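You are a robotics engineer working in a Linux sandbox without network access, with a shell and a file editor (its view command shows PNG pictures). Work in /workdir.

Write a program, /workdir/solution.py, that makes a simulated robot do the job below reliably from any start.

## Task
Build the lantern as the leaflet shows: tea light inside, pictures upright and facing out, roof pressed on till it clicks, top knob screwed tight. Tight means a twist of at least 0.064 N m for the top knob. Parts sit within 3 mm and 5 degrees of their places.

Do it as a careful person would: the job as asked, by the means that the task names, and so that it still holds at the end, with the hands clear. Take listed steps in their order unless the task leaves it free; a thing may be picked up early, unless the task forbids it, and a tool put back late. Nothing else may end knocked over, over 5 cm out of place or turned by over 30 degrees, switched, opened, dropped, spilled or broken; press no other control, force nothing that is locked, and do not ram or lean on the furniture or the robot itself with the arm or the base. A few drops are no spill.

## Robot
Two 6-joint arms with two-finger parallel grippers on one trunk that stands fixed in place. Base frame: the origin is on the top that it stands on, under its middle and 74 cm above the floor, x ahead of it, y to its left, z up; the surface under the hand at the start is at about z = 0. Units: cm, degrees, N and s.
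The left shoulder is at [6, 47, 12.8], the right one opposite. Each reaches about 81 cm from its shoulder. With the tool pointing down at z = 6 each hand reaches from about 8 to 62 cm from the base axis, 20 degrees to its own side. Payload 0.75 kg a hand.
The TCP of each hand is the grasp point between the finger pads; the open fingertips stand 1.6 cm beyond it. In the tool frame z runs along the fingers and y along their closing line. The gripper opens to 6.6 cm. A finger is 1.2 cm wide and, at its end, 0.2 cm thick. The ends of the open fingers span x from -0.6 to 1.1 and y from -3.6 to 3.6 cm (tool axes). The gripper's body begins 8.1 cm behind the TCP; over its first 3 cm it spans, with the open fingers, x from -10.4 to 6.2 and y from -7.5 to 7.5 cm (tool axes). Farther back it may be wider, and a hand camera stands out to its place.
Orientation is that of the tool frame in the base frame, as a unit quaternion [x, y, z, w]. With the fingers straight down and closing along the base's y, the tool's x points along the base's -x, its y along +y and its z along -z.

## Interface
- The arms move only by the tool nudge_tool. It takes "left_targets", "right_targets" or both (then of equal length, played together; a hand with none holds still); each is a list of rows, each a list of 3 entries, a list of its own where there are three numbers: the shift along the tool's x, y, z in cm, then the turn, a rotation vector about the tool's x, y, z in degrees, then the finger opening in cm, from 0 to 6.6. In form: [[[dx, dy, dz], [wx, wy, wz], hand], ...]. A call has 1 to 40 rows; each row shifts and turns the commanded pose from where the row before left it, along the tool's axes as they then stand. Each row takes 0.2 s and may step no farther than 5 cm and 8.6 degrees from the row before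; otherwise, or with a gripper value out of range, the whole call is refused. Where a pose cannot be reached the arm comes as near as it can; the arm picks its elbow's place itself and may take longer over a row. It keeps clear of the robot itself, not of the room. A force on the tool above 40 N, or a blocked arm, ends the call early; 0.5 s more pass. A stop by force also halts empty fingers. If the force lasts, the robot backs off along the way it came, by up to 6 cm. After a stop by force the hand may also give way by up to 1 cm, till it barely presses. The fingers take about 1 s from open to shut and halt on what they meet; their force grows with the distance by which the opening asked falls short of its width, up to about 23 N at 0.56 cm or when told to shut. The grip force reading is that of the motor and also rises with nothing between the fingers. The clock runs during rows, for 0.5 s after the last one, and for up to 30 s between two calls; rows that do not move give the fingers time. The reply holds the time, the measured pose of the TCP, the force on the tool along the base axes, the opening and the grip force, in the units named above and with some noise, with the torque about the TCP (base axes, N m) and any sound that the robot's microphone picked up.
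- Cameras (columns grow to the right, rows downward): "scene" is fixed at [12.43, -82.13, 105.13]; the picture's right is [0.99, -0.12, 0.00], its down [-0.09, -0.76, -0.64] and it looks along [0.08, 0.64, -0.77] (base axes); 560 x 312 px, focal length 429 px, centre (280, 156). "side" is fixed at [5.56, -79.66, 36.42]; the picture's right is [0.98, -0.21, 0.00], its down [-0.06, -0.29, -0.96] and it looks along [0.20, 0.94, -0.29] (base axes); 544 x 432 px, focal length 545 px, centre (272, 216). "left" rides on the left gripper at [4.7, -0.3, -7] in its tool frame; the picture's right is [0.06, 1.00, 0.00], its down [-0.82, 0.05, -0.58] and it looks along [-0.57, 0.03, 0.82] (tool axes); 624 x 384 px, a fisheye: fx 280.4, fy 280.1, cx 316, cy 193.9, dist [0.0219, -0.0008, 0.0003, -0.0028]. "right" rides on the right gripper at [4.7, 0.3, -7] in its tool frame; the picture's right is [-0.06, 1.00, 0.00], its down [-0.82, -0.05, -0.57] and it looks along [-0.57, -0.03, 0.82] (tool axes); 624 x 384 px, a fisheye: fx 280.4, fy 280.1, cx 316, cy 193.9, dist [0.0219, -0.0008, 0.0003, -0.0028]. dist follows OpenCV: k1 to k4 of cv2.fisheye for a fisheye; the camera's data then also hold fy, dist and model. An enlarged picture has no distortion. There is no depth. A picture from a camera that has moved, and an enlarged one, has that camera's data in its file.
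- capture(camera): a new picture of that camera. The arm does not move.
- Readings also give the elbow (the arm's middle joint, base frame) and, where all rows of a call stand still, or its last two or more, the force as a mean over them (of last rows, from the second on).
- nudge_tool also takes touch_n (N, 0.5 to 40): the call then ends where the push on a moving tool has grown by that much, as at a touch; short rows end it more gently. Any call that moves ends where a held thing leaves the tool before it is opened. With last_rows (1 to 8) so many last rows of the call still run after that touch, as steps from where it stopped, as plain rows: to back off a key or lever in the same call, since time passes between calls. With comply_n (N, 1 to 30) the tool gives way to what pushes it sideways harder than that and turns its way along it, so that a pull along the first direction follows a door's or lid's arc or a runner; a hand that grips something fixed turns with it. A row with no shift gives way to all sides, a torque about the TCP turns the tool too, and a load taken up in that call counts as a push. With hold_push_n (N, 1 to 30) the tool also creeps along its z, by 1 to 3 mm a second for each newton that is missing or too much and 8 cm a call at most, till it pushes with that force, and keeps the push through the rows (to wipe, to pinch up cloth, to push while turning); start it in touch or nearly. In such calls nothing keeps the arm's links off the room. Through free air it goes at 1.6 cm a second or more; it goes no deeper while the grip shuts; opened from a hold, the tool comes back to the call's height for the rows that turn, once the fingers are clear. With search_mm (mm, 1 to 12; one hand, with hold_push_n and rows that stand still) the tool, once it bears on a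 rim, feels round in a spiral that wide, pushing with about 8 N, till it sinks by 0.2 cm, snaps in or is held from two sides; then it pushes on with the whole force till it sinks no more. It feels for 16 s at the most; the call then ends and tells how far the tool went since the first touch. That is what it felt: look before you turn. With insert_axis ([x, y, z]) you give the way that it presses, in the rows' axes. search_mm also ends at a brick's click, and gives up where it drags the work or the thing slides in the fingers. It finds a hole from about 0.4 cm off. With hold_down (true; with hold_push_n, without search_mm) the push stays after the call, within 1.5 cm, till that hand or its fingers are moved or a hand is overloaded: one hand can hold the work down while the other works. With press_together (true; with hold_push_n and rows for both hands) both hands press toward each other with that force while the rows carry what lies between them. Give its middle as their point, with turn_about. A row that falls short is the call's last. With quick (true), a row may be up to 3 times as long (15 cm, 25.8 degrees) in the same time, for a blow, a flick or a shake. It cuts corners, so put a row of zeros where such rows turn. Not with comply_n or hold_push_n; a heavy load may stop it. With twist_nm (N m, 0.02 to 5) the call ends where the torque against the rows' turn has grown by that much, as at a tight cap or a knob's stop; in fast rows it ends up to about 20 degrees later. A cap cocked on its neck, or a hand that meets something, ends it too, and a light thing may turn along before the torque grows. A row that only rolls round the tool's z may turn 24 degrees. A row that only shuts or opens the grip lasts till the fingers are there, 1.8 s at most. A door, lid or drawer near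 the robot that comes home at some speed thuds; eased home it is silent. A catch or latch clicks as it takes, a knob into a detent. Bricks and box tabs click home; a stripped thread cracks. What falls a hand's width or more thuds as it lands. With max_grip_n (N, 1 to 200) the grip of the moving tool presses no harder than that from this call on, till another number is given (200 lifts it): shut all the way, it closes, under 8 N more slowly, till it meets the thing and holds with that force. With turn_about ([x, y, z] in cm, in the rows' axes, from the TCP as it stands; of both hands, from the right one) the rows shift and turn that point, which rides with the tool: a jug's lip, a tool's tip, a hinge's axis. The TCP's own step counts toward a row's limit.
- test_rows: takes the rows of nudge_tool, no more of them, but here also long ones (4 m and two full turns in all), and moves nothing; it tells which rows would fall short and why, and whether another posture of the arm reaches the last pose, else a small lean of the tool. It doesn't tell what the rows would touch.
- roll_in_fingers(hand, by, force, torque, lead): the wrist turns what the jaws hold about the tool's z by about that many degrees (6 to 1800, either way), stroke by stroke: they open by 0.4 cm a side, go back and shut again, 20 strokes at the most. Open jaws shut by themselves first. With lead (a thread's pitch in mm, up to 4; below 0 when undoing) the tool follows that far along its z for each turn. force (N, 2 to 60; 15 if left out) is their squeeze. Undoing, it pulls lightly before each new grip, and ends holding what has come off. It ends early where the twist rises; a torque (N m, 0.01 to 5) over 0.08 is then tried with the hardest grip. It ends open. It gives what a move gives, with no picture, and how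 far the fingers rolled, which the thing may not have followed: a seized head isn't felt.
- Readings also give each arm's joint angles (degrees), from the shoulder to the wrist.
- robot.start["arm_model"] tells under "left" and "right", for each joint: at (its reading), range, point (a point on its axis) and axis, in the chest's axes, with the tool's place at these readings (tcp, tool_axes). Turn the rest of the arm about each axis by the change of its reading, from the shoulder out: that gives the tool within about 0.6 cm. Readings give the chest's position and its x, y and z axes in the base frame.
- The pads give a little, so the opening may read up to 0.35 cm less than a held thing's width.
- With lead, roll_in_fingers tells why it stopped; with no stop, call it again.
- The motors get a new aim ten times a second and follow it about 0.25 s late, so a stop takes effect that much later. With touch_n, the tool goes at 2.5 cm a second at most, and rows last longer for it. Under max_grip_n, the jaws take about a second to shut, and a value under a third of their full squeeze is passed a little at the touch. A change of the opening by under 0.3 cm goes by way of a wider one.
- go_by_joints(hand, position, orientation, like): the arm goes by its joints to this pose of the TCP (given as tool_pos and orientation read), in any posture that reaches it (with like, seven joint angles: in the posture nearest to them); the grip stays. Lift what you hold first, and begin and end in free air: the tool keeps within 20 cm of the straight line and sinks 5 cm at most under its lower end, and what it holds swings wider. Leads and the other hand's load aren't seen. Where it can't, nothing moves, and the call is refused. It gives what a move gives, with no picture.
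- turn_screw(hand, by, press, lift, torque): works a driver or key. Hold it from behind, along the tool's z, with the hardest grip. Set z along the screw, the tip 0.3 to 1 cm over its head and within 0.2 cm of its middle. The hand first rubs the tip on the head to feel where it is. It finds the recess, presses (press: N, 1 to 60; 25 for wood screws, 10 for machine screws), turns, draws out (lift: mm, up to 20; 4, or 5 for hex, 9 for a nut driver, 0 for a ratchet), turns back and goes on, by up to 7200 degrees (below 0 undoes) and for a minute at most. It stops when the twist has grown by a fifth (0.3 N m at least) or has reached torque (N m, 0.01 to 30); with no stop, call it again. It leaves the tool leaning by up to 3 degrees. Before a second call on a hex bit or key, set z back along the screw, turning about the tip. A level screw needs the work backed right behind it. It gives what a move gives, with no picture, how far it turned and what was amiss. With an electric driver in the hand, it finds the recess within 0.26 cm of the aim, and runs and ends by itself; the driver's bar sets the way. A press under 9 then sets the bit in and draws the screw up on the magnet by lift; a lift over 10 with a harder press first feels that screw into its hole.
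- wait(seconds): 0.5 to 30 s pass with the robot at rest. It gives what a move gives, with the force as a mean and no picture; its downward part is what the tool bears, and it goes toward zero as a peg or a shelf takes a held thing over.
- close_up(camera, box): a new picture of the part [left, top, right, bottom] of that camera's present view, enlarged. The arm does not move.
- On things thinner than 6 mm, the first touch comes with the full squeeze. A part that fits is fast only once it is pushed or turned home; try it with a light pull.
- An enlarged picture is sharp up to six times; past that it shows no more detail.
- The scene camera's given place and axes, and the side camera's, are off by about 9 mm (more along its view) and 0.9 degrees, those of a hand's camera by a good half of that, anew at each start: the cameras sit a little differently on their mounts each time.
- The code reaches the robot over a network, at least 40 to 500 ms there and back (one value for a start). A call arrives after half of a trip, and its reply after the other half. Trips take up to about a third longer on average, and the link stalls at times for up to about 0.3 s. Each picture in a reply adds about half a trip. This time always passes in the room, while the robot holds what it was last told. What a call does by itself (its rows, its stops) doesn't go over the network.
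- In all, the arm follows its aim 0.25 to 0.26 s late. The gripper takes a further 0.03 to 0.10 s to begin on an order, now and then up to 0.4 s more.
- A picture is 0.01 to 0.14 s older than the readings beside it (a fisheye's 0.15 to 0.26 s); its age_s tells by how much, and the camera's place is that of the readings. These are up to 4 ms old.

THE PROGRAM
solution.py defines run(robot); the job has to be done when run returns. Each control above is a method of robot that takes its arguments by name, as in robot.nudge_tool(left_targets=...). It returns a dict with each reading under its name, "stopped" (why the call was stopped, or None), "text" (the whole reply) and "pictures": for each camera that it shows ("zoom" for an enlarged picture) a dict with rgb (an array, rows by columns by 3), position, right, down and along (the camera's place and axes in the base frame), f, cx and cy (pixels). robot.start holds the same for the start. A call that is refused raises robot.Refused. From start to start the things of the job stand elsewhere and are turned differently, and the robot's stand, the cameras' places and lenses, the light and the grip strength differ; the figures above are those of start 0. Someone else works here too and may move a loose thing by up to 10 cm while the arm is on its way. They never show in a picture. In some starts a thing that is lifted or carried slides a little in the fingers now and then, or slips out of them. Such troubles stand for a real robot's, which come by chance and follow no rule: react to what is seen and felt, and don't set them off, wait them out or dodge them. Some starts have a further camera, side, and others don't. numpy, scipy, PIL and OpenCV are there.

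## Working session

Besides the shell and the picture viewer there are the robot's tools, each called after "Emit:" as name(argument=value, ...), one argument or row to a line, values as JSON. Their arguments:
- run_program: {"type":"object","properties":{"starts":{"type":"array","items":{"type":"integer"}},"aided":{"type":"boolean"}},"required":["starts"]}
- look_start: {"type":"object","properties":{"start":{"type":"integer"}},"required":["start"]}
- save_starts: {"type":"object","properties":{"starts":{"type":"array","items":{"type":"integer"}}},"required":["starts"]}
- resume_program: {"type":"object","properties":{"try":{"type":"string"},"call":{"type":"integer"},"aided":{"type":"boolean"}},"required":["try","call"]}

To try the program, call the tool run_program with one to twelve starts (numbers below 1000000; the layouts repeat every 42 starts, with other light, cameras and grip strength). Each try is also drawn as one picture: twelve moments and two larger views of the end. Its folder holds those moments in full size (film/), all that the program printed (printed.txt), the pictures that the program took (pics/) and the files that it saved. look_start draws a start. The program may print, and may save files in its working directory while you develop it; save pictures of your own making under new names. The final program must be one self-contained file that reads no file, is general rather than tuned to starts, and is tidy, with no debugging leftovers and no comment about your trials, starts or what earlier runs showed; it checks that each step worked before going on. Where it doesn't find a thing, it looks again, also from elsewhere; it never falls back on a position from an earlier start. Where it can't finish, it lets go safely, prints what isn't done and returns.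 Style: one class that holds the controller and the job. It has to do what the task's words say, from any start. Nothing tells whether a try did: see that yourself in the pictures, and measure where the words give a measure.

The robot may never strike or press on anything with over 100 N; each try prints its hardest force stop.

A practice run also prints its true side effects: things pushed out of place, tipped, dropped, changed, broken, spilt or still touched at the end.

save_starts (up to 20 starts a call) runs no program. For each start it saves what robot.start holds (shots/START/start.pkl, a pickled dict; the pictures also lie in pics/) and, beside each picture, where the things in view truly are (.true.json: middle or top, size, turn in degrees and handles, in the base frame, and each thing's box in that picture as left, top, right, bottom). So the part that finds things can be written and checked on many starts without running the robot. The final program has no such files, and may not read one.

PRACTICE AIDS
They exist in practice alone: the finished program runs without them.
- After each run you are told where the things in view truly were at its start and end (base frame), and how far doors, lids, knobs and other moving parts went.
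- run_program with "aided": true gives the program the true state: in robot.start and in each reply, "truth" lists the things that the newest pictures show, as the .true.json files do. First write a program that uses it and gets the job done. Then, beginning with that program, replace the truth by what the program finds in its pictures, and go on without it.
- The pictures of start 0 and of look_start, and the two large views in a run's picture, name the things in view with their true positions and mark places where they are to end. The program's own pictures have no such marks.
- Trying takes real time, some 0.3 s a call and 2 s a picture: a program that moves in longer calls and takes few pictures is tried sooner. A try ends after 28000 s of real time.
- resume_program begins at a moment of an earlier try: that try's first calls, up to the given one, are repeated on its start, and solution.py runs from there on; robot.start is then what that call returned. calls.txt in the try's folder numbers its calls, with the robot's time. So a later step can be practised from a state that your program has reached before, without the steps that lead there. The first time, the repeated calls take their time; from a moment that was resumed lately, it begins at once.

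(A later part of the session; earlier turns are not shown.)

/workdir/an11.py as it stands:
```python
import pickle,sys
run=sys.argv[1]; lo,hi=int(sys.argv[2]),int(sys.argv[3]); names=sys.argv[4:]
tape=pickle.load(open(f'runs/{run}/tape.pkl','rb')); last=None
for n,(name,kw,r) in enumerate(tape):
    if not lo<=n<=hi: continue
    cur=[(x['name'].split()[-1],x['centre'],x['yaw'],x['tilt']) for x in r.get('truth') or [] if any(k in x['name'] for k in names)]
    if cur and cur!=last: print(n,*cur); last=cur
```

Emit:
run_program(
  starts=[4,14,6,7,16,19,20,21,22,23,24,25],
  aided=true,
)

```text
start 4: the program ran to its end; ended at 979 s after 596 calls; force stops 0; side effects: none; picture: runs/031_start4/film.png
truly, at the start (base frame, cm): electric tea light middle [17.5, -18.7, 2.0], turned -150.0 degrees; picture panel middle [29.5, 25.0, 4.4], turned -90.0 degrees; picture panel middle [29.5, 15.0, 4.4], turned -90.0 degrees; picture panel middle [29.5, -15.0, 4.4], turned -90.0 degrees; picture panel middle [29.5, -25.0, 4.4], turned -90.0 degrees; lantern roof middle [24.7, 36.8, 2.8], turned -159.0 degrees; top knob middle [11.4, 0.8, 1.7], turned 112.0 degrees; leaflet middle [42.9, -2.6, 13.3], turned -90.0 degrees; lantern frame middle [24.5, 0.0, 5.1], turned -90.0 degrees; stock carton middle [61.5, -54.0, 5.5], turned -85.0 degrees
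truly, at the end (base frame, cm): electric tea light middle [24.5, 0.0, 3.8], turned -150.0 degrees; picture panel middle [24.5, 3.8, 5.8], turned 179.0 degrees; picture panel middle [28.3, -0.1, 5.8], turned 89.0 degrees; picture panel middle [24.4, -3.8, 5.8], turned -1.0 degrees; picture panel middle [20.7, 0.0, 5.8], turned -91.0 degrees; lantern roof middle [24.5, 0.0, 11.9], turned 179.0 degrees; top knob middle [24.5, 0.0, 15.4], turned -56.0 degrees; leaflet middle [42.9, -2.6, 13.3], turned -90.0 degrees
The lantern is built.
calls 596 pictures 113 cpu 59 clock 979.0

start 14: the program ran to its end; ended at 1094 s after 652 calls; force stops 0; side effects: none; picture: runs/031_start14/film.png
truly, at the start (base frame, cm): electric tea light middle [44.8, 20.7, 2.0], turned 35.0 degrees; picture panel middle [29.5, 30.0, 4.4], turned -90.0 degrees; picture panel middle [29.5, 20.0, 4.4], turned -90.0 degrees; picture panel middle [29.5, -10.0, 4.4], turned -90.0 degrees; picture panel middle [29.5, -20.0, 4.4], turned -90.0 degrees; lantern roof middle [14.9, 31.5, 2.8], turned -102.0 degrees; top knob middle [21.3, -8.2, 1.7], turned -65.0 degrees; lantern frame middle [24.5, 5.0, 5.1], turned -90.0 degrees; leaflet middle [53.9, -8.9, 13.3], turned -99.0 degrees
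truly, at the end (base frame, cm): electric tea light middle [24.5, 5.1, 3.8], turned 29.0 degrees; picture panel middle [24.5, 8.8, 5.8], turned 180.0 degrees; picture panel middle [28.3, 5.0, 5.8], turned 90.0 degrees; picture panel middle [24.4, 1.2, 5.8], turned 0.0 degrees; picture panel middle [20.6, 5.1, 5.8], turned -90.0 degrees; lantern roof middle [24.5, 5.0, 11.9], turned -1.0 degrees; top knob middle [24.5, 5.0, 15.4], turned -29.0 degrees; lantern frame middle [24.5, 5.0, 5.1], turned -90.0 degrees; stock carton middle [61.5, -49.0, 5.5], turned -85.0 degrees
The lantern is built.
calls 652 pictures 122 cpu 66 clock 1094.2

start 6: the program ran to its end; ended at 1006 s after 624 calls; force stops 0; side effects: none; picture: runs/031_start6/film.png
truly, at the start (base frame, cm): electric tea light middle [4.9, 11.1, 2.0], turned 128.0 degrees; picture panel middle [19.5, 25.0, 4.4], turned -90.0 degrees; picture panel middle [19.5, 15.0, 4.4], turned -90.0 degrees; picture panel middle [19.5, -15.0, 4.4], turned -90.0 degrees; picture panel middle [19.5, -25.0, 4.4], turned -90.0 degrees; lantern roof middle [27.9, 38.3, 2.8], turned -18.0 degrees; top knob middle [26.0, 1.6, 1.7], turned -104.0 degrees; leaflet middle [43.7, -7.5, 13.3], turned -80.0 degrees; lantern frame middle [14.5, 0.0, 5.1], turned -90.0 degrees
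truly, at the end (base frame, cm): electric tea light middle [14.4, 0.0, 3.8], turned 126.0 degrees; picture panel middle [14.4, 3.8, 5.8], turned 180.0 degrees; picture panel middle [18.2, 0.0, 5.8], turned 90.0 degrees; picture panel middle [14.4, -3.8, 5.8], turned 0.0 degrees; picture panel middle [10.6, 0.1, 5.8], turned -90.0 degrees; lantern roof middle [14.5, 0.0, 11.9], turned 0.0 degrees; top knob middle [14.5, 0.0, 15.4], turned 127.0 degrees; stock carton middle [51.5, -54.0, 5.5], turned -85.0 degrees; filament spool middle [51.5, 54.0, 3.3], turned 36.0 degrees; leaflet middle [43.7, -7.5, 13.3], turned -80.0 degrees
The lantern is built.
calls 624 pictures 117 cpu 65 clock 1005.7

start 7: the program ran to its end; ended at 863 s after 624 calls; force stops 0; side effects: none; picture: runs/031_start7/film.png
truly, at the start (base frame, cm): electric tea light middle [12.1, -6.2, 2.0], turned -149.0 degrees; picture panel middle [29.5, 30.0, 4.4], turned -90.0 degrees; picture panel middle [29.5, 20.0, 4.4], turned -90.0 degrees; picture panel middle [29.5, -10.0, 4.4], turned -90.0 degrees; picture panel middle [29.5, -20.0, 4.4], turned -90.0 degrees; lantern roof middle [27.7, 45.8, 2.8], turned 125.0 degrees; top knob middle [15.9, 13.3, 1.7], turned -173.0 degrees; lantern frame middle [24.5, 5.0, 5.1], turned -90.0 degrees; leaflet middle [55.2, 1.1, 13.3], turned -77.0 degrees
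truly, at the end (base frame, cm): electric tea light middle [24.6, 5.0, 3.8], turned -150.0 degrees; picture panel middle [24.6, 8.8, 5.8], turned 179.0 degrees; picture panel middle [28.3, 5.0, 5.8], turned 89.0 degrees; picture panel middle [24.5, 1.2, 5.8], turned -1.0 degrees; picture panel middle [20.7, 5.1, 5.8], turned -91.0 degrees; lantern roof middle [24.5, 5.0, 11.9], turned 179.0 degrees; top knob middle [24.5, 5.0, 15.4], turned -104.0 degrees; lantern frame middle [24.5, 5.0, 5.1], turned -91.0 degrees
The lantern is built.
calls 624 pictures 121 cpu 59 clock 862.7

start 16: the program ran to its end; ended at 962 s after 593 calls; force stops 0; side effects: none; picture: runs/031_start16/film.png
truly, at the start (base frame, cm): electric tea light middle [13.2, -6.0, 2.0], turned -13.0 degrees; picture panel middle [29.5, 35.0, 4.4], turned -90.0 degrees; picture panel middle [29.5, 25.0, 4.4], turned -90.0 degrees; picture panel middle [29.5, -5.0, 4.4], turned -90.0 degrees; picture panel middle [29.5, -15.0, 4.4], turned -90.0 degrees; lantern roof middle [13.1, 26.1, 2.8], turned 62.0 degrees; top knob middle [22.2, -5.9, 1.7], turned -118.0 degrees; lantern frame middle [24.5, 10.0, 5.1], turned -90.0 degrees; leaflet middle [55.2, 20.3, 13.3], turned -76.0 degrees
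truly, at the end (base frame, cm): electric tea light middle [24.6, 10.1, 3.8], turned -12.0 degrees; picture panel middle [24.6, 13.8, 5.8], turned -180.0 degrees; picture panel middle [28.4, 10.0, 5.8], turned 90.0 degrees; picture panel middle [24.6, 6.2, 5.8], turned 0.0 degrees; picture panel middle [20.7, 10.0, 5.8], turned -90.0 degrees; lantern roof middle [24.6, 9.9, 11.9], turned 90.0 degrees; top knob middle [24.6, 9.9, 15.4], turned -175.0 degrees; lantern frame middle [24.6, 9.9, 5.1], turned -90.0 degrees; leaflet middle [55.2, 20.3, 13.3], turned -76.0 degrees; stock carton middle [61.5, -44.0, 5.5], turned -85.0 degrees
The lantern is built.
calls 593 pictures 112 cpu 57 clock 961.7

start 19: the program ran to its end; ended at 1769 s after 1088 calls; force stops 0; side effects: none; picture: runs/031_start19/film.png
truly, at the start (base frame, cm): electric tea light middle [8.0, 18.5, 2.0], turned -149.0 degrees; picture panel middle [24.5, 35.0, 4.4], turned -90.0 degrees; picture panel middle [24.5, 25.0, 4.4], turned -90.0 degrees; picture panel middle [24.5, -5.0, 4.4], turned -90.0 degrees; picture panel middle [24.5, -15.0, 4.4], turned -90.0 degrees; lantern roof middle [27.3, 47.8, 2.8], turned 150.0 degrees; top knob middle [31.3, 15.1, 1.7], turned 178.0 degrees; stock carton middle [56.5, -44.0, 5.5], turned -85.0 degrees; filament spool middle [56.5, 64.0, 3.3], turned 36.0 degrees; lantern frame middle [19.5, 10.0, 5.1], turned -90.0 degrees
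truly, at the end (base frame, cm): electric tea light middle [19.6, 10.0, 3.8], turned -134.0 degrees; picture panel middle [19.6, 13.8, 5.8], turned 180.0 degrees; picture panel middle [23.3, 10.0, 5.8], turned 90.0 degrees; picture panel middle [19.6, 6.2, 5.8], turned 0.0 degrees; picture panel middle [15.7, 9.9, 5.8], turned -90.0 degrees; lantern roof middle [19.6, 9.9, 11.9], turned 180.0 degrees; top knob middle [19.6, 9.9, 15.4], turned 93.0 degrees; lantern frame middle [19.6, 9.9, 5.1], turned -90.0 degrees; stock carton middle [56.5, -44.0, 5.5], turned -85.0 degrees
Setback: the frame can't be seen in its place
Setback: the frame can't be seen in its place
Setback: the frame can't be seen in its place
Setback: the frame can't be seen in its place
Setback: the frame can't be seen in its place
Setback: the tea light does not go in
The lantern is built.
calls 1088 pictures 217 cpu 102 clock 1768.7

start 20: the program ran to its end; ended at 975 s after 671 calls; force stops 0; side effects: none; picture: runs/031_start20/film.png
truly, at the start (base frame, cm): electric tea light middle [36.1, 22.2, 2.0], turned 150.0 degrees; picture panel middle [29.5, 35.0, 4.4], turned -90.0 degrees; picture panel middle [29.5, 25.0, 4.4], turned -90.0 degrees; picture panel middle [29.5, -5.0, 4.4], turned -90.0 degrees; picture panel middle [29.5, -15.0, 4.4], turned -90.0 degrees; lantern roof middle [22.4, 48.8, 2.8], turned 173.0 degrees; top knob middle [10.6, -14.0, 1.7], turned -76.0 degrees; lantern frame middle [24.5, 10.0, 5.1], turned -90.0 degrees; leaflet middle [53.2, 4.1, 13.3], turned -85.0 degrees
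truly, at the end (base frame, cm): electric tea light middle [24.5, 10.1, 3.8], turned 120.0 degrees; picture panel middle [24.5, 13.8, 5.8], turned 179.0 degrees; picture panel middle [28.3, 10.0, 5.8], turned 89.0 degrees; picture panel middle [24.5, 6.2, 5.8], turned -1.0 degrees; picture panel middle [20.7, 10.1, 5.8], turned -91.0 degrees; lantern roof middle [24.5, 10.0, 11.9], turned 179.0 degrees; top knob middle [24.5, 10.0, 15.4], turned -5.0 degrees; lantern frame middle [24.5, 10.0, 5.1], turned -91.0 degrees; stock carton middle [61.5, -44.0, 5.5], turned -85.0 degrees
The lantern is built.
calls 671 pictures 118 cpu 66 clock 975.4

start 21: the program ran to its end; ended at 847 s after 602 calls; force stops 0; side effects: none; picture: runs/031_start21/film.png
truly, at the start (base frame, cm): electric tea light middle [21.3, 31.7, 2.0], turned -68.0 degrees; picture panel middle [29.5, 30.0, 4.4], turned -90.0 degrees; picture panel middle [29.5, 20.0, 4.4], turned -90.0 degrees; picture panel middle [29.5, -10.0, 4.4], turned -90.0 degrees; picture panel middle [29.5, -20.0, 4.4], turned -90.0 degrees; lantern roof middle [21.9, 18.5, 2.8], turned -80.0 degrees; top knob middle [10.5, 7.3, 1.7], turned -160.0 degrees; lantern frame middle [24.5, 5.0, 5.1], turned -90.0 degrees; leaflet middle [55.4, 0.9, 13.3], turned -102.0 degrees
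truly, at the end (base frame, cm): electric tea light middle [24.5, 5.0, 3.8], turned -67.0 degrees; picture panel middle [24.5, 8.8, 5.8], turned 180.0 degrees; picture panel middle [28.3, 5.0, 5.8], turned 90.0 degrees; picture panel middle [24.4, 1.1, 5.8], turned 0.0 degrees; picture panel middle [20.7, 5.0, 5.8], turned -90.0 degrees; lantern roof middle [24.5, 5.0, 11.9], turned -90.0 degrees; top knob middle [24.5, 5.0, 15.4], turned -144.0 degrees; lantern frame middle [24.5, 5.0, 5.1], turned -90.0 degrees
The lantern is built.
calls 602 pictures 111 cpu 54 clock 846.5

start 22: the program ran to its end; ended at 1051 s after 645 calls; force stops 0; side effects: none; picture: runs/031_start22/film.png
truly, at the start (base frame, cm): electric tea light middle [41.0, 25.0, 2.0], turned -56.0 degrees; picture panel middle [29.5, 30.0, 4.4], turned -90.0 degrees; picture panel middle [29.5, 20.0, 4.4], turned -90.0 degrees; picture panel middle [29.5, -10.0, 4.4], turned -90.0 degrees; picture panel middle [29.5, -20.0, 4.4], turned -90.0 degrees; lantern roof middle [2.5, 23.3, 2.8], turned -26.0 degrees; top knob middle [35.3, -7.0, 1.7], turned -176.0 degrees; lantern frame middle [24.5, 5.0, 5.1], turned -90.0 degrees; leaflet middle [56.6, -1.9, 13.3], turned -104.0 degrees
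truly, at the end (base frame, cm): electric tea light middle [24.4, 5.1, 3.8], turned -63.0 degrees; picture panel middle [24.5, 8.9, 5.8], turned 180.0 degrees; picture panel middle [28.3, 5.0, 5.8], turned 90.0 degrees; picture panel middle [24.4, 1.3, 5.8], turned 0.0 degrees; picture panel middle [20.6, 5.0, 5.8], turned -90.0 degrees; lantern roof middle [24.5, 5.0, 11.9], turned 0.0 degrees; top knob middle [24.5, 5.0, 15.4], turned -104.0 degrees; lantern frame middle [24.5, 5.0, 5.1], turned -90.0 degrees
Setback: the tea light is not where it was
The lantern is built.
calls 645 pictures 120 cpu 62 clock 1050.5

start 23: the program ran to its end; ended at 928 s after 600 calls; force stops 0; side effects: none; picture: runs/031_start23/film.png
truly, at the start (base frame, cm): electric tea light middle [26.4, -7.3, 2.0], turned 65.0 degrees; picture panel middle [19.5, 20.0, 4.4], turned -90.0 degrees; picture panel middle [19.5, 10.0, 4.4], turned -90.0 degrees; picture panel middle [19.5, -20.0, 4.4], turned -90.0 degrees; picture panel middle [19.5, -30.0, 4.4], turned -90.0 degrees; lantern roof middle [-4.9, 30.2, 2.8], turned 169.0 degrees; top knob middle [26.0, -21.1, 1.7], turned -34.0 degrees; filament spool middle [51.5, 49.0, 3.3], turned 36.0 degrees; stock carton middle [51.5, -59.0, 5.5], turned -85.0 degrees
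truly, at the end (base frame, cm): electric tea light middle [14.6, -5.1, 3.8], turned 64.0 degrees; picture panel middle [10.7, -5.0, 5.8], turned -91.0 degrees; picture panel middle [14.6, -1.2, 5.8], turned 179.0 degrees; picture panel middle [14.5, -8.8, 5.8], turned -1.0 degrees; picture panel middle [18.3, -5.1, 5.8], turned 89.0 degrees; lantern roof middle [14.5, -5.0, 11.9], turned 89.0 degrees; top knob middle [14.5, -5.0, 15.4], turned 164.0 degrees; filament spool middle [51.5, 49.0, 3.3], turned 36.0 degrees; stock carton middle [51.5, -59.0, 5.5], turned -85.0 degrees; lantern frame middle [14.5, -5.0, 5.1], turned -91.0 degrees; leaflet middle [45.1, 3.4, 13.3], turned -81.0 degrees
The lantern is built.
calls 600 pictures 120 cpu 61 clock 927.8

start 24: the program ran to its end; ended at 1329 s after 645 calls; force stops 0; side effects: none; picture: runs/031_start24/film.png
truly, at the start (base frame, cm): electric tea light middle [19.2, -15.7, 2.0], turned 175.0 degrees; picture panel middle [29.5, 25.0, 4.4], turned -90.0 degrees; picture panel middle [29.5, 15.0, 4.4], turned -90.0 degrees; picture panel middle [29.5, -15.0, 4.4], turned -90.0 degrees; picture panel middle [29.5, -25.0, 4.4], turned -90.0 degrees; lantern roof middle [6.8, 27.2, 2.8], turned 71.0 degrees; top knob middle [37.6, 7.5, 1.7], turned -20.0 degrees; leaflet middle [53.6, 7.7, 13.3], turned -99.0 degrees; lantern frame middle [24.5, 0.0, 5.1], turned -90.0 degrees
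truly, at the end (base frame, cm): electric tea light middle [24.3, 0.1, 3.8], turned 173.0 degrees; picture panel middle [24.4, 3.9, 5.8], turned 180.0 degrees; picture panel middle [28.2, 0.1, 5.8], turned 90.0 degrees; picture panel middle [24.4, -3.7, 5.8], turned 0.0 degrees; picture panel middle [20.6, 0.1, 5.8], turned -90.0 degrees; lantern roof middle [24.4, 0.1, 11.9], turned 90.0 degrees; top knob middle [25.3, 1.0, 15.8], turned 87.0 degrees
Setback: the top knob can't be found
Setback: the top knob can't be found
Setback: the top knob can't be found
Setback: the top knob can't be found
Setback: the top knob can't be found
Setback: the top knob can't be found
Not done: top knob, tightening
calls 645 pictures 212 cpu 82 clock 1328.9

start 25: the program ran to its end; ended at 1062 s after 638 calls; force stops 0; side effects: none; picture: runs/031_start25/film.png
truly, at the start (base frame, cm): electric tea light middle [11.2, -6.8, 2.0], turned -132.0 degrees; picture panel middle [29.5, 30.0, 4.4], turned -90.0 degrees; picture panel middle [29.5, 20.0, 4.4], turned -90.0 degrees; picture panel middle [29.5, -10.0, 4.4], turned -90.0 degrees; picture panel middle [29.5, -20.0, 4.4], turned -90.0 degrees; lantern roof middle [17.3, 30.4, 2.8], turned -135.0 degrees; top knob middle [33.0, 2.2, 1.7], turned -16.0 degrees; lantern frame middle [24.5, 5.0, 5.1], turned -90.0 degrees; leaflet middle [56.4, -1.8, 13.3], turned -82.0 degrees
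truly, at the end (base frame, cm): electric tea light middle [24.5, 5.1, 3.8], turned 110.0 degrees; picture panel middle [24.5, 8.9, 5.8], turned 180.0 degrees; picture panel middle [28.3, 5.0, 5.8], turned 89.0 degrees; picture panel middle [24.5, 1.2, 5.8], turned -1.0 degrees; picture panel middle [20.7, 5.1, 5.8], turned -91.0 degrees; lantern roof middle [24.5, 5.0, 11.9], turned -91.0 degrees; top knob middle [24.5, 5.0, 15.4], turned -177.0 degrees; lantern frame middle [24.5, 5.0, 5.1], turned -91.0 degrees; stock carton middle [61.5, -49.0, 5.5], turned -85.0 degrees
The lantern is built.
calls 638 pictures 117 cpu 67 clock 1061.5
```

```bash
cd /workdir; grep -n "grasp top knob" runs/031_start24/log.txt; awk '/grasp top knob/{f=1} f' runs/031_start24/log.txt | grep -v "m\[.*ok" | sed -n '14,62p' | cut -c1-175
```

```text
534:## [327] grasp top knob left at [37.56  7.16 -0.    0.   -0.   60.  ] grip [  0.1    0.     1.86   0.   180.     0.  ]
    st[346]  4.00 off [-0.44  0.33  3.16  1.32  0.96 -0.05] lag [ 0.32 -0.39  1.18] F [-0.3, -0.7, -5.6] 2.45
   W[350] top knob True [ 0.3  -0.04  4.37 -0.38 -0.63  0.17] hand [0.24 0.01 1.83] [  0.41   0.09 -57.29]
## [350] line_up
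    st[351] -1.48 off [-0.   -0.19  3.23 -0.27 -0.29  0.23] lag [-0.26 -0.03 -0.72] F [1.4, -1.1, 4.4] 2.45
    st[352] -0.80 off [-0.08 -0.01  2.08 -0.04 -0.58  0.05] lag [-0.17  0.04 -0.37] F [2.0, -6.4, 3.7] 2.45
    st[353] -0.20 off [-0.12  0.19  1.29  0.47 -0.67 -0.07] lag [0.03 0.07 0.22] F [4.1, -11.8, 3.7] 2.45
   W[355] top knob True [-0.13  0.2   1.26  0.3  -0.45 -0.16] hand [0.24 0.02 1.84] [  0.25   0.13 -57.3 ]
    st[356] -0.21 off [-0.05  0.07  0.96  0.09 -0.16  0.03] lag [0.02 0.08 0.3 ] F [5.7, -15.1, 6.1] 2.45
    st[357] -0.20 off [-0.06  0.08  0.96 -0.06  0.23  0.04] lag [0.08 0.09 0.1 ] F [4.9, -15.3, 8.3] 2.45
    st[358] -0.20 off [-0.07  0.08  0.95 -0.33  0.42  0.05] lag [ 0.1   0.09 -0.09] F [5.4, -14.1, 9.6] 2.45
## [359] stroke knob [-0.06  0.12  5.47 -0.15  0.29] tips [0.05 0.33 5.75] lag [ 0.08 -0.04  0.48]
     twists 0 2 1 2 1 3 0 3 3 tips [0.1  0.39 5.86] tight False
   TRUE top knob [25.4, 0.9, 15.8] yaw 86.0 tilt 31
== checkpoint s8 call 370 clock 500.3
   TRUE electric tea light [24.3, 0.1, 3.8] yaw 173.0 tilt 0
   TRUE picture panel [24.4, 3.9, 5.8] yaw 180.0 tilt 0
   TRUE picture panel [28.2, 0.1, 5.8] yaw 90.0 tilt 0
   TRUE picture panel [24.4, -3.7, 5.8] yaw 0.0 tilt 0
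   TRUE picture panel [20.6, 0.1, 5.8] yaw -90.0 tilt 0
   TRUE lantern roof [24.4, 0.1, 11.9] yaw 90.0 tilt 0
   TRUE top knob [25.4, 0.9, 15.8] yaw 86.0 tilt 31
   TRUE lantern frame [24.4, 0.1, 5.1] yaw -90.0 tilt 0
   m[372] l f551 top knob  NO sup 0.29 n 175 chi 4 [ 0.67 -0.3   0.04 -1.28  3.47  2.98]
   m[373] r f768 top knob  NO sup 0.27 n 17 chi 1 [ 0.14 -0.06  0.3  -1.07  4.55 -1.26]
   W[373] top knob False [ 0.06  0.12  0.98 -0.1   0.23 -0.11] hand [-0.11 -0.38  2.36] [ -0.14  -0.5  -57.29]
   Traceback (most recent call last):
     File "solution.py", line 1432, in go
       try: step(*a)
            ~~~~^^^^
     File "solution.py", line 1340, in tighten
       raise RuntimeError("the top knob has come off")
   RuntimeError: the top knob has come off
   
Setback: the top knob has come off
== checkpoint b373 call 373 clock 505.1
   TRUE electric tea light [24.3, 0.1, 3.8] yaw 173.0 tilt 0
   TRUE picture panel [24.4, 3.9, 5.8] yaw 180.0 tilt 0
   TRUE picture panel [28.2, 0.1, 5.8] yaw 90.0 tilt 0
   TRUE picture panel [24.4, -3.7, 5.8] yaw 0.0 tilt 0
   TRUE picture panel [20.6, 0.1, 5.8] yaw -90.0 tilt 0
   TRUE lantern roof [24.4, 0.1, 11.9] yaw 90.0 tilt 0
   TRUE top knob [25.3, 1.0, 15.8] yaw 86.0 tilt 31
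   TRUE lantern frame [24.4, 0.1, 5.1] yaw -90.0 tilt 0
    st[374]  1.00 off [-0.04  0.1   0.77  0.22  0.11  0.08] lag [-0.03 -0.14  0.04] F [-3.7, 11.2, -4.1] 3.96
    st[375]  3.00 off [-0.06  0.05  3.97 -0.02  0.05  0.05] lag [-0.02 -0.16 -0.15] F [-5.4, 15.0, -7.0] 3.96
   TRUE electric tea light [24.3, 0.1, 3.8] yaw 173.0 tilt 0
   TRUE picture panel [24.4, 3.9, 5.8] yaw 180.0 tilt 0
   TRUE picture panel [28.2, 0.1, 5.8] yaw 90.0 tilt 0
   TRUE picture panel [24.4, -3.7, 5.8] yaw 0.0 tilt 0
```

```bash
cd /workdir && awk '/grasp tea/{f=1} f' runs/031_start19/log.txt | grep -v "^    st\|TRUE\|File\|\^\^" | sed -n '1,60p' | cut -c1-165
```

```text
## [24] grasp tea light left at [ 7.02 18.1   0.    0.    0.01 -0.  ] grip [  0.35   0.     2.61   0.   180.     0.  ]
   m[27] l f514 rack      ok sup 0.87 n 18 chi 0 [ 0.08 -0.08  0.03 -0.03 -0.12 -0.04]
   m[27] l f514 tea light ok sup 0.96 n 163 chi 2 [-0.1   0.05  0.27 -0.27  0.45 -0.18]
   m[32] l f401 rack      ok sup 0.84 n 80 chi 1 [-0.07 -0.   -0.03  0.06  0.23  0.38]
   m[32] l f401 tea light ok sup 0.94 n 173 chi 1 [-0.02  0.03  0.03  0.08  0.19  0.15]
   m[37] l f371 rack      ok sup 0.84 n 80 chi 1 [ 0.02 -0.07  0.09  0.05  0.03  0.08]
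   m[37] l f371 tea light ok sup 0.92 n 167 chi 1 [-0.02  0.04 -0.03  0.2   0.07 -0.09]
   m[46] l f625 nest      ok sup 1.00 n 35 chi 0 [-0.02  0.05  0.    0.05 -0.09 -0.05]
   m[46] l f625 frame     ok sup 0.62 n 376 chi 3 [ 0.05 -0.03  0.01 -0.06 -0.11  0.06]
   m[46] l f625 tea light ok sup 0.95 n 132 chi 1 [-0.09 -0.   -0.   -0.23  0.77  0.51]
   m[47] r f712 nest      ok sup 0.62 n 174 chi 1 [ 0.39  0.07  0.26  0.44 -0.32 -0.34]
   m[47] r f712 frame     ok sup 0.88 n 606 chi 2 [ 0.    0.03 -0.03 -0.08  0.18 -0.06]
   m[47] r f712 tea light ok sup 0.58 n 46 chi 4 [ 0.54 -0.22 -0.25 -6.02  1.54 -0.13]
   W[47] tea light True [ 0.63  0.03 10.45 -5.43  2.04  0.48] hand [-0.1  -0.22  2.76] [ -2.03   6.26 -56.92]
## [47] line_up
   m[55] l f385 nest      ok sup 0.93 n 51 chi 1 [-0.12 -0.03  0.16 -0.1  -0.13 -0.08]
   m[55] l f385 frame     ok sup 0.61 n 226 chi 9 [-0.01 -0.02 -0.04  0.02  0.46 -0.03]
   m[55] l f385 tea light NO sup 0.92 n 132 chi 79 [-0.53  0.19  0.2   5.87 -0.23 -4.78]
   m[56] r f1092 nest      ok sup 0.87 n 188 chi 3 [-0.01  0.06 -0.01 -0.16 -0.05 -0.07]
   m[56] r f1092 frame     ok sup 0.87 n 417 chi 6 [ 0.01 -0.02 -0.04  0.07  0.19  0.04]
   m[56] r f1092 tea light ok sup 0.83 n 57 chi 32 [-0.55  0.25  0.09  3.01  1.57 -6.7 ]
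   W[56] tea light True [-0.36  0.26  1.6   3.25  1.32 -6.58] hand [0.44 0.03 2.68] [ -3.47   3.23 -57.1 ]
   m[58] l f388 nest      ok sup 0.89 n 46 chi 0 [-0.03  0.02 -0.    0.02 -0.09  0.  ]
   m[58] l f388 frame     ok sup 0.63 n 230 chi 5 [-0.01 -0.01 -0.03  0.02  0.34 -0.04]
   m[58] l f388 tea light ok sup 0.91 n 131 chi 35 [ 0.01 -0.05  0.13  2.97 -1.54 -0.63]
   m[59] r f1092 nest      ok sup 0.84 n 181 chi 1 [-0.03  0.01 -0.01 -0.1   0.   -0.03]
   m[59] r f1092 frame     ok sup 0.86 n 362 chi 3 [-0.   -0.02 -0.02  0.06  0.15  0.05]
   m[59] r f1092 tea light ok sup 0.76 n 63 chi 2 [ 0.01 -0.08  0.08 -0.21 -3.85  5.23]
   W[59] tea light True [-0.24  0.08  1.39  4.41 -1.2  -1.35] hand [ 0.43 -0.01  2.55] [ -1.58   0.53 -57.27]
   m[68] l f387 nest      ok sup 0.90 n 25 chi 0 [ 0.03 -0.01  0.02 -0.07 -0.07 -0.  ]
   m[68] l f387 frame     ok sup 0.62 n 216 chi 3 [-0.04 -0.01 -0.01  0.01  0.12 -0.01]
   m[68] l f387 tea light ok sup 0.93 n 131 chi 4 [-0.01  0.    0.03  0.27 -0.45 -0.23]
   m[69] r f1090 nest      ok sup 0.87 n 190 chi 2 [ 0.02  0.01  0.   -0.05 -0.14 -0.08]
   m[69] r f1090 frame     ok sup 0.88 n 393 chi 3 [ 0.01 -0.04 -0.    0.04  0.12  0.02]
   m[69] r f1090 tea light ok sup 0.94 n 64 chi 3 [ 0.01 -0.01 -0.04 -0.   -0.08  0.18]
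   W[69] tea light True [ 0.07 -0.13  1.56 -0.44 -0.74 -0.01] hand [ 0.42 -0.01  2.54] [ -1.1    0.35 -57.28]
## [76] line_up
   m[77] l f379 nest      ok sup 0.95 n 25 chi 0 [ 0.02  0.02 -0.02  0.   -0.06  0.06]
   m[77] l f379 frame     ok sup 0.62 n 267 chi 3 [ 0.01  0.03 -0.01 -0.03  0.09  0.32]
   m[77] l f379 tea light ok sup 0.94 n 131 chi 2 [-0.01  0.    0.03  0.19 -0.21 -0.2 ]
   m[78] r f1098 nest      ok sup 0.88 n 195 chi 1 [-0.02  0.03  0.01 -0.06 -0.04 -0.01]
   m[78] r f1098 frame     ok sup 0.84 n 399 chi 7 [ 0.03 -0.02 -0.    0.03  0.11  0.24]
   m[78] r f1098 tea light ok sup 0.92 n 63 chi 4 [ 0.05 -0.   -0.   -0.02 -0.06  0.12]
   W[78] tea light True [-0.07  0.51  1.67  1.83  0.09 -0.22] hand [ 0.42 -0.01  2.52] [ -0.82   0.23 -57.29]
   m[87] l f390 nest      ok sup 0.94 n 27 chi 0 [-0.02 -0.03  0.05 -0.05 -0.01 -0.1 ]
   m[87] l f390 frame     ok sup 0.56 n 211 chi 2 [ 0.    0.02 -0.02  0.09  0.16  0.14]
   m[87] l f390 tea light ok sup 0.94 n 132 chi 1 [-0.02  0.01  0.01  0.05 -0.14 -0.09]
   m[88] r f1089 nest      ok sup 0.90 n 192 chi 1 [ 0.01  0.02  0.02 -0.02 -0.08 -0.05]
   m[88] r f1089 frame     ok sup 0.83 n 376 chi 4 [ 0.02 -0.01  0.    0.04  0.13  0.13]
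   m[88] r f1089 tea light ok sup 0.91 n 63 chi 4 [ 0.03 -0.02 -0.04  0.   -0.06  0.06]
   W[88] tea light True [-0.07 -0.08  1.21 -0.18 -0.26 -0.58] hand [ 0.42 -0.01  2.52] [ -0.66   0.21 -57.29]
## [94] line_up
   m[95] l f381 nest      ok sup 0.93 n 29 chi 0 [ 0.02 -0.02 -0.02 -0.08 -0.06 -0.05]
   m[95] l f381 frame     ok sup 0.62 n 270 chi 3 [-0.02 -0.   -0.01  0.07  0.04  0.25]
   m[95] l f381 tea light ok sup 0.92 n 133 chi 1 [-0.02  0.01  0.02  0.1  -0.1  -0.04]
   m[96] r f1097 nest      ok sup 0.88 n 191 chi 1 [-0.02  0.02  0.01 -0.03 -0.03 -0.03]
   m[96] r f1097 frame     ok sup 0.84 n 383 chi 6 [ 0.01 -0.02  0.01  0.08  0.08  0.25]
   m[96] r f1097 tea light ok sup 0.89 n 63 chi 5 [ 0.05 -0.01 -0.01  0.02 -0.1  -0.03]
   W[96] tea light True [-0.24  0.47  1.45  1.7   0.54 -0.38] hand [ 0.42 -0.    2.51] [ -0.46   0.15 -57.29]
   m[105] l f384 nest      ok sup 0.93 n 25 chi 0 [-0.03 -0.01  0.05 -0.08  0.02 -0.15]
```

```bash
cd /workdir && awk '/grasp tea/{f=1} f' runs/031_start19/log.txt | grep "^    st\|^   W\|Setback\|^##" | sed -n '22,75p' | cut -c1-150; python3 an11.py 031_start19 40 130 light frame | cut -c1-120
```

```text
    st[53] -0.34 off [ 0.08  0.02  1.81  0.15 -0.05  0.13] lag [-0.3  -0.06 -0.13] F [0.0, -0.2, 3.6] 3.56
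    st[54] -0.20 off [ 0.08 -0.03  1.63  0.15 -0.05  0.02] lag [-0.35 -0.01 -0.15] F [0.2, -1.5, 3.5] 3.56
   W[56] tea light True [-0.36  0.26  1.6   3.25  1.32 -6.58] hand [0.44 0.03 2.68] [ -3.47   3.23 -57.1 ]
    st[57]  0.60 off [-0.26  0.13  1.24  1.6   0.57 -1.11] lag [-0.14 -0.09  0.85] F [2.5, -7.3, -1.5] 3.56
   W[59] tea light True [-0.24  0.08  1.39  4.41 -1.2  -1.35] hand [ 0.43 -0.01  2.55] [ -1.58   0.53 -57.27]
    st[60]  0.81 off [ 0.14 -0.07  2.24  0.17 -0.33 -0.01] lag [-0.29  0.03  0.82] F [2.6, -9.8, -1.7] 3.56
    st[61] -0.39 off [ 0.03  0.04  1.97  0.05 -0.23  0.12] lag [-0.26 -0.03  0.71] F [2.6, -7.5, -1.5] 3.56
    st[62] -0.22 off [ 0.03  0.06  1.88 -0.06 -0.24  0.01] lag [-0.27 -0.08  0.58] F [2.9, -7.2, -0.3] 3.56
    st[63] -0.20 off [ 0.04  0.05  1.78 -0.29 -0.25  0.02] lag [-0.29 -0.12  0.48] F [2.7, -7.6, 0.8] 3.56
    st[64] -0.20 off [-0.01  0.03  1.78 -0.42 -0.02  0.02] lag [-0.25 -0.13  0.27] F [0.0, -2.1, -1.2] 3.56
    st[65] -0.20 off [ 0.03 -0.02  1.8  -0.53 -0.14  0.01] lag [-0.28 -0.09  0.05] F [-0.1, -0.3, 2.4] 3.56
    st[66] -0.20 off [ 0.05 -0.07  1.77 -0.63 -0.26  0.02] lag [-0.31 -0.04 -0.12] F [-0.2, -0.3, 2.1] 3.56
    st[67] -0.20 off [ 0.06 -0.14  1.58 -0.75 -0.27  0.02] lag [-0.32  0.02 -0.13] F [1.3, -1.7, 3.3] 3.56
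   W[69] tea light True [ 0.07 -0.13  1.56 -0.44 -0.74 -0.01] hand [ 0.42 -0.01  2.54] [ -1.1    0.35 -57.28]
    st[70] -0.30 off [-0.05 -0.05  1.21 -0.36 -0.15 -0.11] lag [-0.25  0.01 -0.08] F [-0.5, 0.2, 2.5] 3.56
    st[71] -0.30 off [-0.07  0.03  0.95  0.09 -0.01 -0.45] lag [-0.21 -0.02 -0.11] F [-1.3, 2.6, 1.3] 3.56
    st[72] -0.30 off [-0.14 -0.09  0.75 -0.26  0.08 -0.44] lag [-0.1   0.06 -0.21] F [-0.8, 0.8, 6.8] 3.56
    st[73] -0.27 off [-0.1  -0.11  0.71 -0.24 -0.15 -0.55] lag [-0.05  0.14 -0.45] F [-1.9, 0.7, 9.0] 3.56
    st[74] -0.25 off [-0.13 -0.16  0.66 -0.35 -0.27 -0.78] lag [ 0.01  0.21 -0.65] F [-1.9, 2.4, 15.4] 3.56
    st[76]  1.60 off [-0.05  0.55  1.62  1.66  0.35  0.18] lag [-0.11 -0.43  1.22] F [0.8, -0.9, -4.9] 3.56
## [76] line_up
   W[78] tea light True [-0.07  0.51  1.67  1.83  0.09 -0.22] hand [ 0.42 -0.01  2.52] [ -0.82   0.23 -57.29]
    st[79]  0.53 off [0.03 0.12 2.39 0.43 0.27 0.44] lag [-0.16 -0.46  1.05] F [1.6, -4.7, -2.6] 3.56
    st[80] -0.47 off [ 0.11 -0.29  2.32 -0.71  0.1   0.23] lag [-0.26 -0.17  0.64] F [2.7, -8.6, -0.8] 3.56
    st[81] -0.43 off [ 0.07 -0.31  2.17 -0.93 -0.04  0.25] lag [-0.24 -0.1   0.35] F [1.3, -5.9, 1.8] 3.56
    st[82] -0.34 off [ 0.06 -0.31  2.02 -1.16 -0.05  0.14] lag [-0.25 -0.06  0.16] F [1.8, -3.5, 2.0] 3.56
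    st[83] -0.25 off [ 0.13 -0.23  1.93 -1.03 -0.28  0.38] lag [-0.32 -0.08 -0.01] F [-0.9, 3.9, 0.6] 3.56
    st[84] -0.20 off [ 0.05 -0.17  1.87 -0.91 -0.28  0.39] lag [-0.26 -0.1  -0.15] F [0.4, -1.3, 3.2] 3.56
    st[85] -0.20 off [ 0.08 -0.13  1.66 -0.66 -0.5   0.17] lag [-0.29 -0.1  -0.14] F [1.2, -0.3, 3.7] 3.56
    st[86] -0.20 off [-0.06 -0.11  1.25 -0.24 -0.   -0.51] lag [-0.2  -0.03  0.07] F [-1.6, 2.4, 2.1] 3.56
   W[88] tea light True [-0.07 -0.08  1.21 -0.18 -0.26 -0.58] hand [ 0.42 -0.01  2.52] [ -0.66   0.21 -57.29]
    st[89] -0.30 off [-0.14 -0.08  1.1  -0.2   0.09 -0.46] lag [-0.09  0.   -0.12] F [-1.0, -0.2, 3.5] 3.56
    st[90] -0.30 off [-0.08 -0.13  0.86 -0.09  0.09 -0.45] lag [-0.12  0.06 -0.17] F [-1.6, 1.5, 4.3] 3.56
    st[91] -0.30 off [-0.13 -0.25  0.77 -0.43 -0.04 -0.9 ] lag [-0.03  0.26 -0.4 ] F [-1.2, -0.6, 10.9] 3.56
    st[92] -0.28 off [-0.16 -0.29  0.75 -0.54 -0.05 -0.9 ] lag [ 0.02  0.33 -0.66] F [-2.0, 1.5, 12.5] 3.56
    st[94]  1.60 off [-0.22  0.43  1.42  1.58  0.69 -0.15] lag [ 0.05 -0.29  1.21] F [-0.7, -1.1, -6.5] 3.56
## [94] line_up
   W[96] tea light True [-0.24  0.47  1.45  1.7   0.54 -0.38] hand [ 0.42 -0.    2.51] [ -0.46   0.15 -57.29]
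    st[97]  0.75 off [0.08 0.13 2.37 0.34 0.14 0.51] lag [-0.08 -0.34  1.05] F [-0.4, -1.4, -5.7] 3.6
    st[98] -0.46 off [ 0.17 -0.17  2.19 -0.67 -0.26  0.54] lag [-0.2  -0.16  0.76] F [2.8, -9.0, -2.0] 3.55
    st[99] -0.35 off [ 0.16 -0.13  2.2  -0.55 -0.25  0.54] lag [-0.22 -0.17  0.4 ] F [1.8, -3.6, -0.7] 3.55
    st[100] -0.36 off [ 0.17 -0.19  2.09 -0.9  -0.38  0.09] lag [-0.26 -0.1   0.14] F [0.6, -4.8, 1.5] 3.55
    st[101] -0.30 off [ 0.15 -0.25  2.02 -1.12 -0.4   0.1 ] lag [-0.27 -0.02 -0.09] F [0.7, -1.0, 3.0] 3.55
    st[102] -0.25 off [ 0.14 -0.27  1.97 -1.24 -0.41  0.11] lag [-0.28  0.04 -0.3 ] F [-0.3, -0.5, 4.5] 3.55
    st[103] -0.22 off [ 0.04 -0.22  1.65 -0.78 -0.27  0.  ] lag [-0.22  0.05 -0.2 ] F [-1.6, 3.4, 4.3] 3.55
    st[104] -0.20 off [-0.01 -0.2   1.49 -0.56 -0.14 -0.11] lag [-0.19  0.15 -0.23] F [-1.2, 1.5, 3.7] 3.55
   W[106] tea light True [ 0.02 -0.21  1.41 -0.46 -0.53 -0.22] hand [ 0.42 -0.01  2.53] [ -0.37   0.11 -57.29]
    st[107] -0.30 off [-0.04 -0.04  1.15 -0.12 -0.4  -0.32] lag [-0.14  0.14 -0.28] F [-0.2, -2.1, 4.4] 3.55
    st[108] -0.30 off [-0.04 -0.05  0.99 -0.12 -0.4  -0.31] lag [-0.11  0.17 -0.43] F [-1.3, -1.3, 5.1] 3.55
    st[109] -0.30 off [-0.18 -0.03  0.85 -0.02 -0.17 -0.54] lag [ 0.06  0.19 -0.58] F [-2.2, 4.8, 7.6] 3.55
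    st[110] -0.30 off [-0.21 -0.07  0.75 -0.03 -0.16 -1.11] lag [ 0.12  0.24 -0.78] F [-5.0, 7.1, 14.2] 3.55
    st[112]  1.60 off [-0.16  0.54  1.59  2.19  0.84 -0.26] lag [ 0.01 -0.29  1.09] F [0.5, -1.5, -6.3] 3.55
## [112] line_up
   W[114] tea light True [-0.2   0.44  1.66  2.2   0.72 -0.16] hand [ 0.42 -0.01  2.51] [ -0.3    0.08 -57.29]
40 ('light', [8.0, 18.5, 2.0], -149.0, 0) ('frame', [19.5, 10.0, 5.1], -90.0, 0)
41 ('light', [7.9, 18.5, 2.0], -149.0, 0) ('frame', [19.5, 10.0, 5.1], -90.0, 0)
42 ('light', [7.9, 18.9, 2.3], -149.0, 1) ('frame', [19.5, 10.0, 5.1], -90.0, 0)
43 ('light', [7.8, 18.6, 6.3], -149.0, 1) ('frame', [19.5, 10.0, 5.1], -90.0, 0)
44 ('light', [19.6, 10.3, 14.4], -149.0, 1) ('frame', [19.5, 10.0, 5.1], -90.0, 0)
45 ('light', [19.6, 10.2, 14.4], -149.0, 1) ('frame', [19.5, 10.0, 5.1], -90.0, 0)
48 ('light', [19.3, 10.0, 12.5], -149.0, 4) ('frame', [19.5, 10.0, 5.1], -90.0, 0)
49 ('light', [19.2, 9.9, 10.6], -149.0, 5) ('frame', [19.5, 10.0, 5.1], -90.0, 0)
50 ('light', [19.0, 10.0, 8.6], -149.0, 6) ('frame', [19.5, 10.0, 5.1], -90.0, 0)
51 ('light', [19.0, 10.0, 6.8], -149.0, 6) ('frame', [19.5, 10.0, 5.1], -90.0, 0)
52 ('light', [19.0, 10.1, 6.0], -149.0, 7) ('frame', [19.5, 10.0, 5.1], -90.0, 0)
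53 ('light', [19.1, 10.1, 5.7], -149.0, 7) ('frame', [19.5, 10.0, 5.1], -90.0, 0)
54 ('light', [19.1, 10.0, 5.5], -149.0, 7) ('frame', [19.5, 10.0, 5.1], -90.0, 0)
57 ('light', [19.2, 9.9, 5.2], -144.0, 6) ('frame', [19.5, 10.0, 5.1], -90.0, 0)
60 ('light', [19.6, 9.9, 6.0], -142.0, 2) ('frame', [19.5, 10.0, 5.1], -90.0, 0)
61 ('light', [19.5, 10.0, 5.7], -142.0, 2) ('frame', [19.5, 10.0, 5.1], -90.0, 0)
62 ('light', [19.5, 10.1, 5.6], -142.0, 2) ('frame', [19.5, 10.0, 5.1], -90.0, 0)
63 ('light', [19.5, 10.1, 5.5], -142.0, 2) ('frame', [19.5, 10.0, 5.1], -90.0, 0)
64 ('light', [19.4, 10.1, 5.5], -142.0, 2) ('frame', [19.5, 10.0, 5.1], -90.0, 0)
65 ('light', [19.5, 10.0, 5.5], -142.0, 2) ('frame', [19.5, 10.0, 5.1], -90.0, 0)
66 ('light', [19.5, 9.9, 5.5], -142.0, 2) ('frame', [19.5, 10.0, 5.1], -90.0, 0)
67 ('light', [19.5, 9.9, 5.3], -142.0, 2) ('frame', [19.5, 10.0, 5.1], -90.0, 0)
70 ('light', [19.4, 10.0, 5.0], -142.0, 1) ('frame', [19.5, 10.0, 5.1], -90.0, 0)
71 ('light', [19.4, 10.0, 4.7], -143.0, 1) ('frame', [19.6, 10.0, 5.1], -90.0, 0)
72 ('light', [19.4, 9.9, 4.5], -143.0, 1) ('frame', [19.6, 10.0, 5.1], -90.0, 0)
73 ('light', [19.4, 9.9, 4.5], -143.0, 1) ('frame', [19.6, 9.9, 5.1], -90.0, 1)
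74 ('light', [19.4, 9.9, 4.4], -143.0, 1) ('frame', [19.5, 9.9, 5.1], -90.0, 1)
75 ('light', [19.3, 10.2, 4.5], -143.0, 1) ('frame', [19.5, 10.0, 5.1], -90.0, 0)
76 ('light', [19.4, 10.5, 5.4], -142.0, 2) ('frame', [19.5, 10.0, 5.1], -90.0, 0)
78 ('light', [19.5, 10.4, 5.4], -142.0, 2) ('frame', [19.5, 10.0, 5.1], -90.0, 0)
79 ('light', [19.5, 10.2, 6.1], -141.0, 1) ('frame', [19.5, 10.0, 5.1], -90.0, 0)
80 ('light', [19.6, 9.8, 6.0], -142.0, 1) ('frame', [19.5, 10.0, 5.1], -90.0, 0)
81 ('light', [19.6, 9.8, 5.9], -142.0, 1) ('frame', [19.5, 10.0, 5.1], -90.0, 0)
82 ('light', [19.6, 9.8, 5.7], -142.0, 1) ('frame', [19.5, 10.0, 5.1], -90.0, 0)
83 ('light', [19.6, 9.9, 5.7], -141.0, 1) ('frame', [19.5, 10.0, 5.1], -90.0, 0)
84 ('light', [19.5, 9.9, 5.6], -141.0, 1) ('frame', [19.5, 10.0, 5.1], -90.0, 0)
85 ('light', [19.6, 10.0, 5.4], -142.0, 1) ('frame', [19.5, 10.0, 5.1], -90.0, 0)
86 ('light', [19.4, 10.0, 5.0], -142.0, 1) ('frame', [19.5, 10.0, 5.1], -90.0, 0)
87 ('light', [19.4, 10.0, 4.9], -142.0, 1) ('frame', [19.5, 10.0, 5.1], -90.0, 0)
90 ('light', [19.4, 9.9, 4.6], -142.0, 1) ('frame', [19.6, 10.0, 5.2], -89.0, 1)
91 ('light', [19.4, 9.8, 4.5], -143.0, 1) ('frame', [19.6, 9.9, 5.2], -89.0, 1)
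92 ('light', [19.4, 9.8, 4.5], -143.0, 1) ('frame', [19.6, 9.9, 5.2], -90.0, 1)
93 ('light', [19.3, 10.0, 4.5], -143.0, 1) ('frame', [19.6, 10.0, 5.2], -89.0, 1)
94 ('light', [19.3, 10.4, 5.1], -142.0, 2) ('frame', [19.5, 10.0, 5.1], -89.0, 0)
95 ('light', [19.3, 10.4, 5.2], -142.0, 2) ('frame', [19.5, 10.0, 5.1], -89.0, 0)
97 ('light', [19.6, 10.1, 6.1], -141.0, 1) ('frame', [19.5, 10.0, 5.1], -89.0, 0)
98 ('light', [19.7, 9.8, 5.9], -141.0, 1) ('frame', [19.5, 10.0, 5.1], -89.0, 0)
99 ('light', [19.7, 9.9, 5.9], -141.0, 1) ('frame', [19.5, 10.0, 5.1], -89.0, 0)
100 ('light', [19.7, 9.8, 5.8], -141.0, 1) ('frame', [19.5, 10.0, 5.1], -89.0, 0)
101 ('light', [19.7, 9.8, 5.7], -142.0, 1) ('frame', [19.5, 10.0, 5.1], -89.0, 0)
102 ('light', [19.7, 9.7, 5.7], -142.0, 1) ('frame', [19.5, 10.0, 5.1], -89.0, 0)
103 ('light', [19.6, 9.8, 5.4], -142.0, 1) ('frame', [19.5, 10.0, 5.1], -90.0, 0)
104 ('light', [19.5, 9.8, 5.2], -142.0, 1) ('frame', [19.6, 10.0, 5.2], -89.0, 1)
106 ('light', [19.5, 9.8, 5.1], -142.0, 1) ('frame', [19.6, 10.0, 5.1], -89.0, 1)
107 ('light', [19.5, 9.9, 4.9], -142.0, 1) ('frame', [19.6, 10.0, 5.2], -90.0, 1)
108 ('light', [19.5, 9.9, 4.8], -142.0, 1) ('frame', [19.6, 10.0, 5.2], -90.0, 1)
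109 ('light', [19.4, 9.9, 4.6], -142.0, 0) ('frame', [19.6, 10.0, 5.2], -89.0, 1)
110 ('light', [19.3, 9.9, 4.5], -143.0, 0) ('frame', [19.6, 10.0, 5.2], -89.0, 1)
111 ('light', [19.4, 10.1, 4.6], -142.0, 1) ('frame', [19.6, 10.0, 5.2], -89.0, 2)
112 ('light', [19.4, 10.4, 5.4], -142.0, 2) ('frame', [19.6, 10.0, 5.2], -90.0, 1)
113 ('light', [19.4, 10.4, 5.4], -142.0, 2) ('frame', [19.6, 10.0, 5.1], -90.0, 1)
115 ('light', [19.8, 9.9, 6.3], -141.0, 0) ('frame', [19.5, 10.0, 5.1], -90.0, 0)
116 ('light', [19.7, 10.0, 6.0], -142.0, 0) ('frame', [19.5, 10.0, 5.1], -90.0, 0)
117 ('light', [19.7, 10.0, 5.9], -142.0, 1) ('frame', [19.6, 10.1, 5.1], -90.0, 0)
118 ('light', [19.6, 10.0, 5.6], -142.0, 1) ('frame', [19.6, 10.1, 5.1], -90.0, 0)
119 ('light', [19.6, 10.1, 5.3], -142.0, 0) ('frame', [19.6, 10.1, 5.2], -90.0, 1)
120 ('light', [19.6, 10.2, 5.2], -142.0, 0) ('frame', [19.7, 10.1, 5.2], -90.0, 1)
122 ('light', [19.6, 10.1, 5.2], -142.0, 0) ('frame', [19.7, 10.1, 5.2], -90.0, 1)
123 ('light', [19.5, 10.3, 5.6], -142.0, 1) ('frame', [19.6, 10.1, 5.1], -90.0, 1)
124 ('light', [19.7, 9.9, 14.0], -142.0, 1) ('frame', [19.6, 10.1, 5.1], -90.0, 0)
125 ('light', [19.7, 9.9, 14.0], -142.0, 0) ('frame', [19.6, 10.1, 5.1], -90.0, 0)
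126 ('light', [19.7, 9.9, 14.1], -142.0, 0) ('frame', [19.6, 10.1, 5.1], -90.0, 0)
128 ('light', [19.7, 10.0, 14.8], -142.0, 1) ('frame', [19.6, 10.1, 5.1], -90.0, 0)
129 ('light', [19.7, 10.0, 14.7], -142.0, 1) ('frame', [19.6, 10.1, 5.1], -90.0, 0)
```

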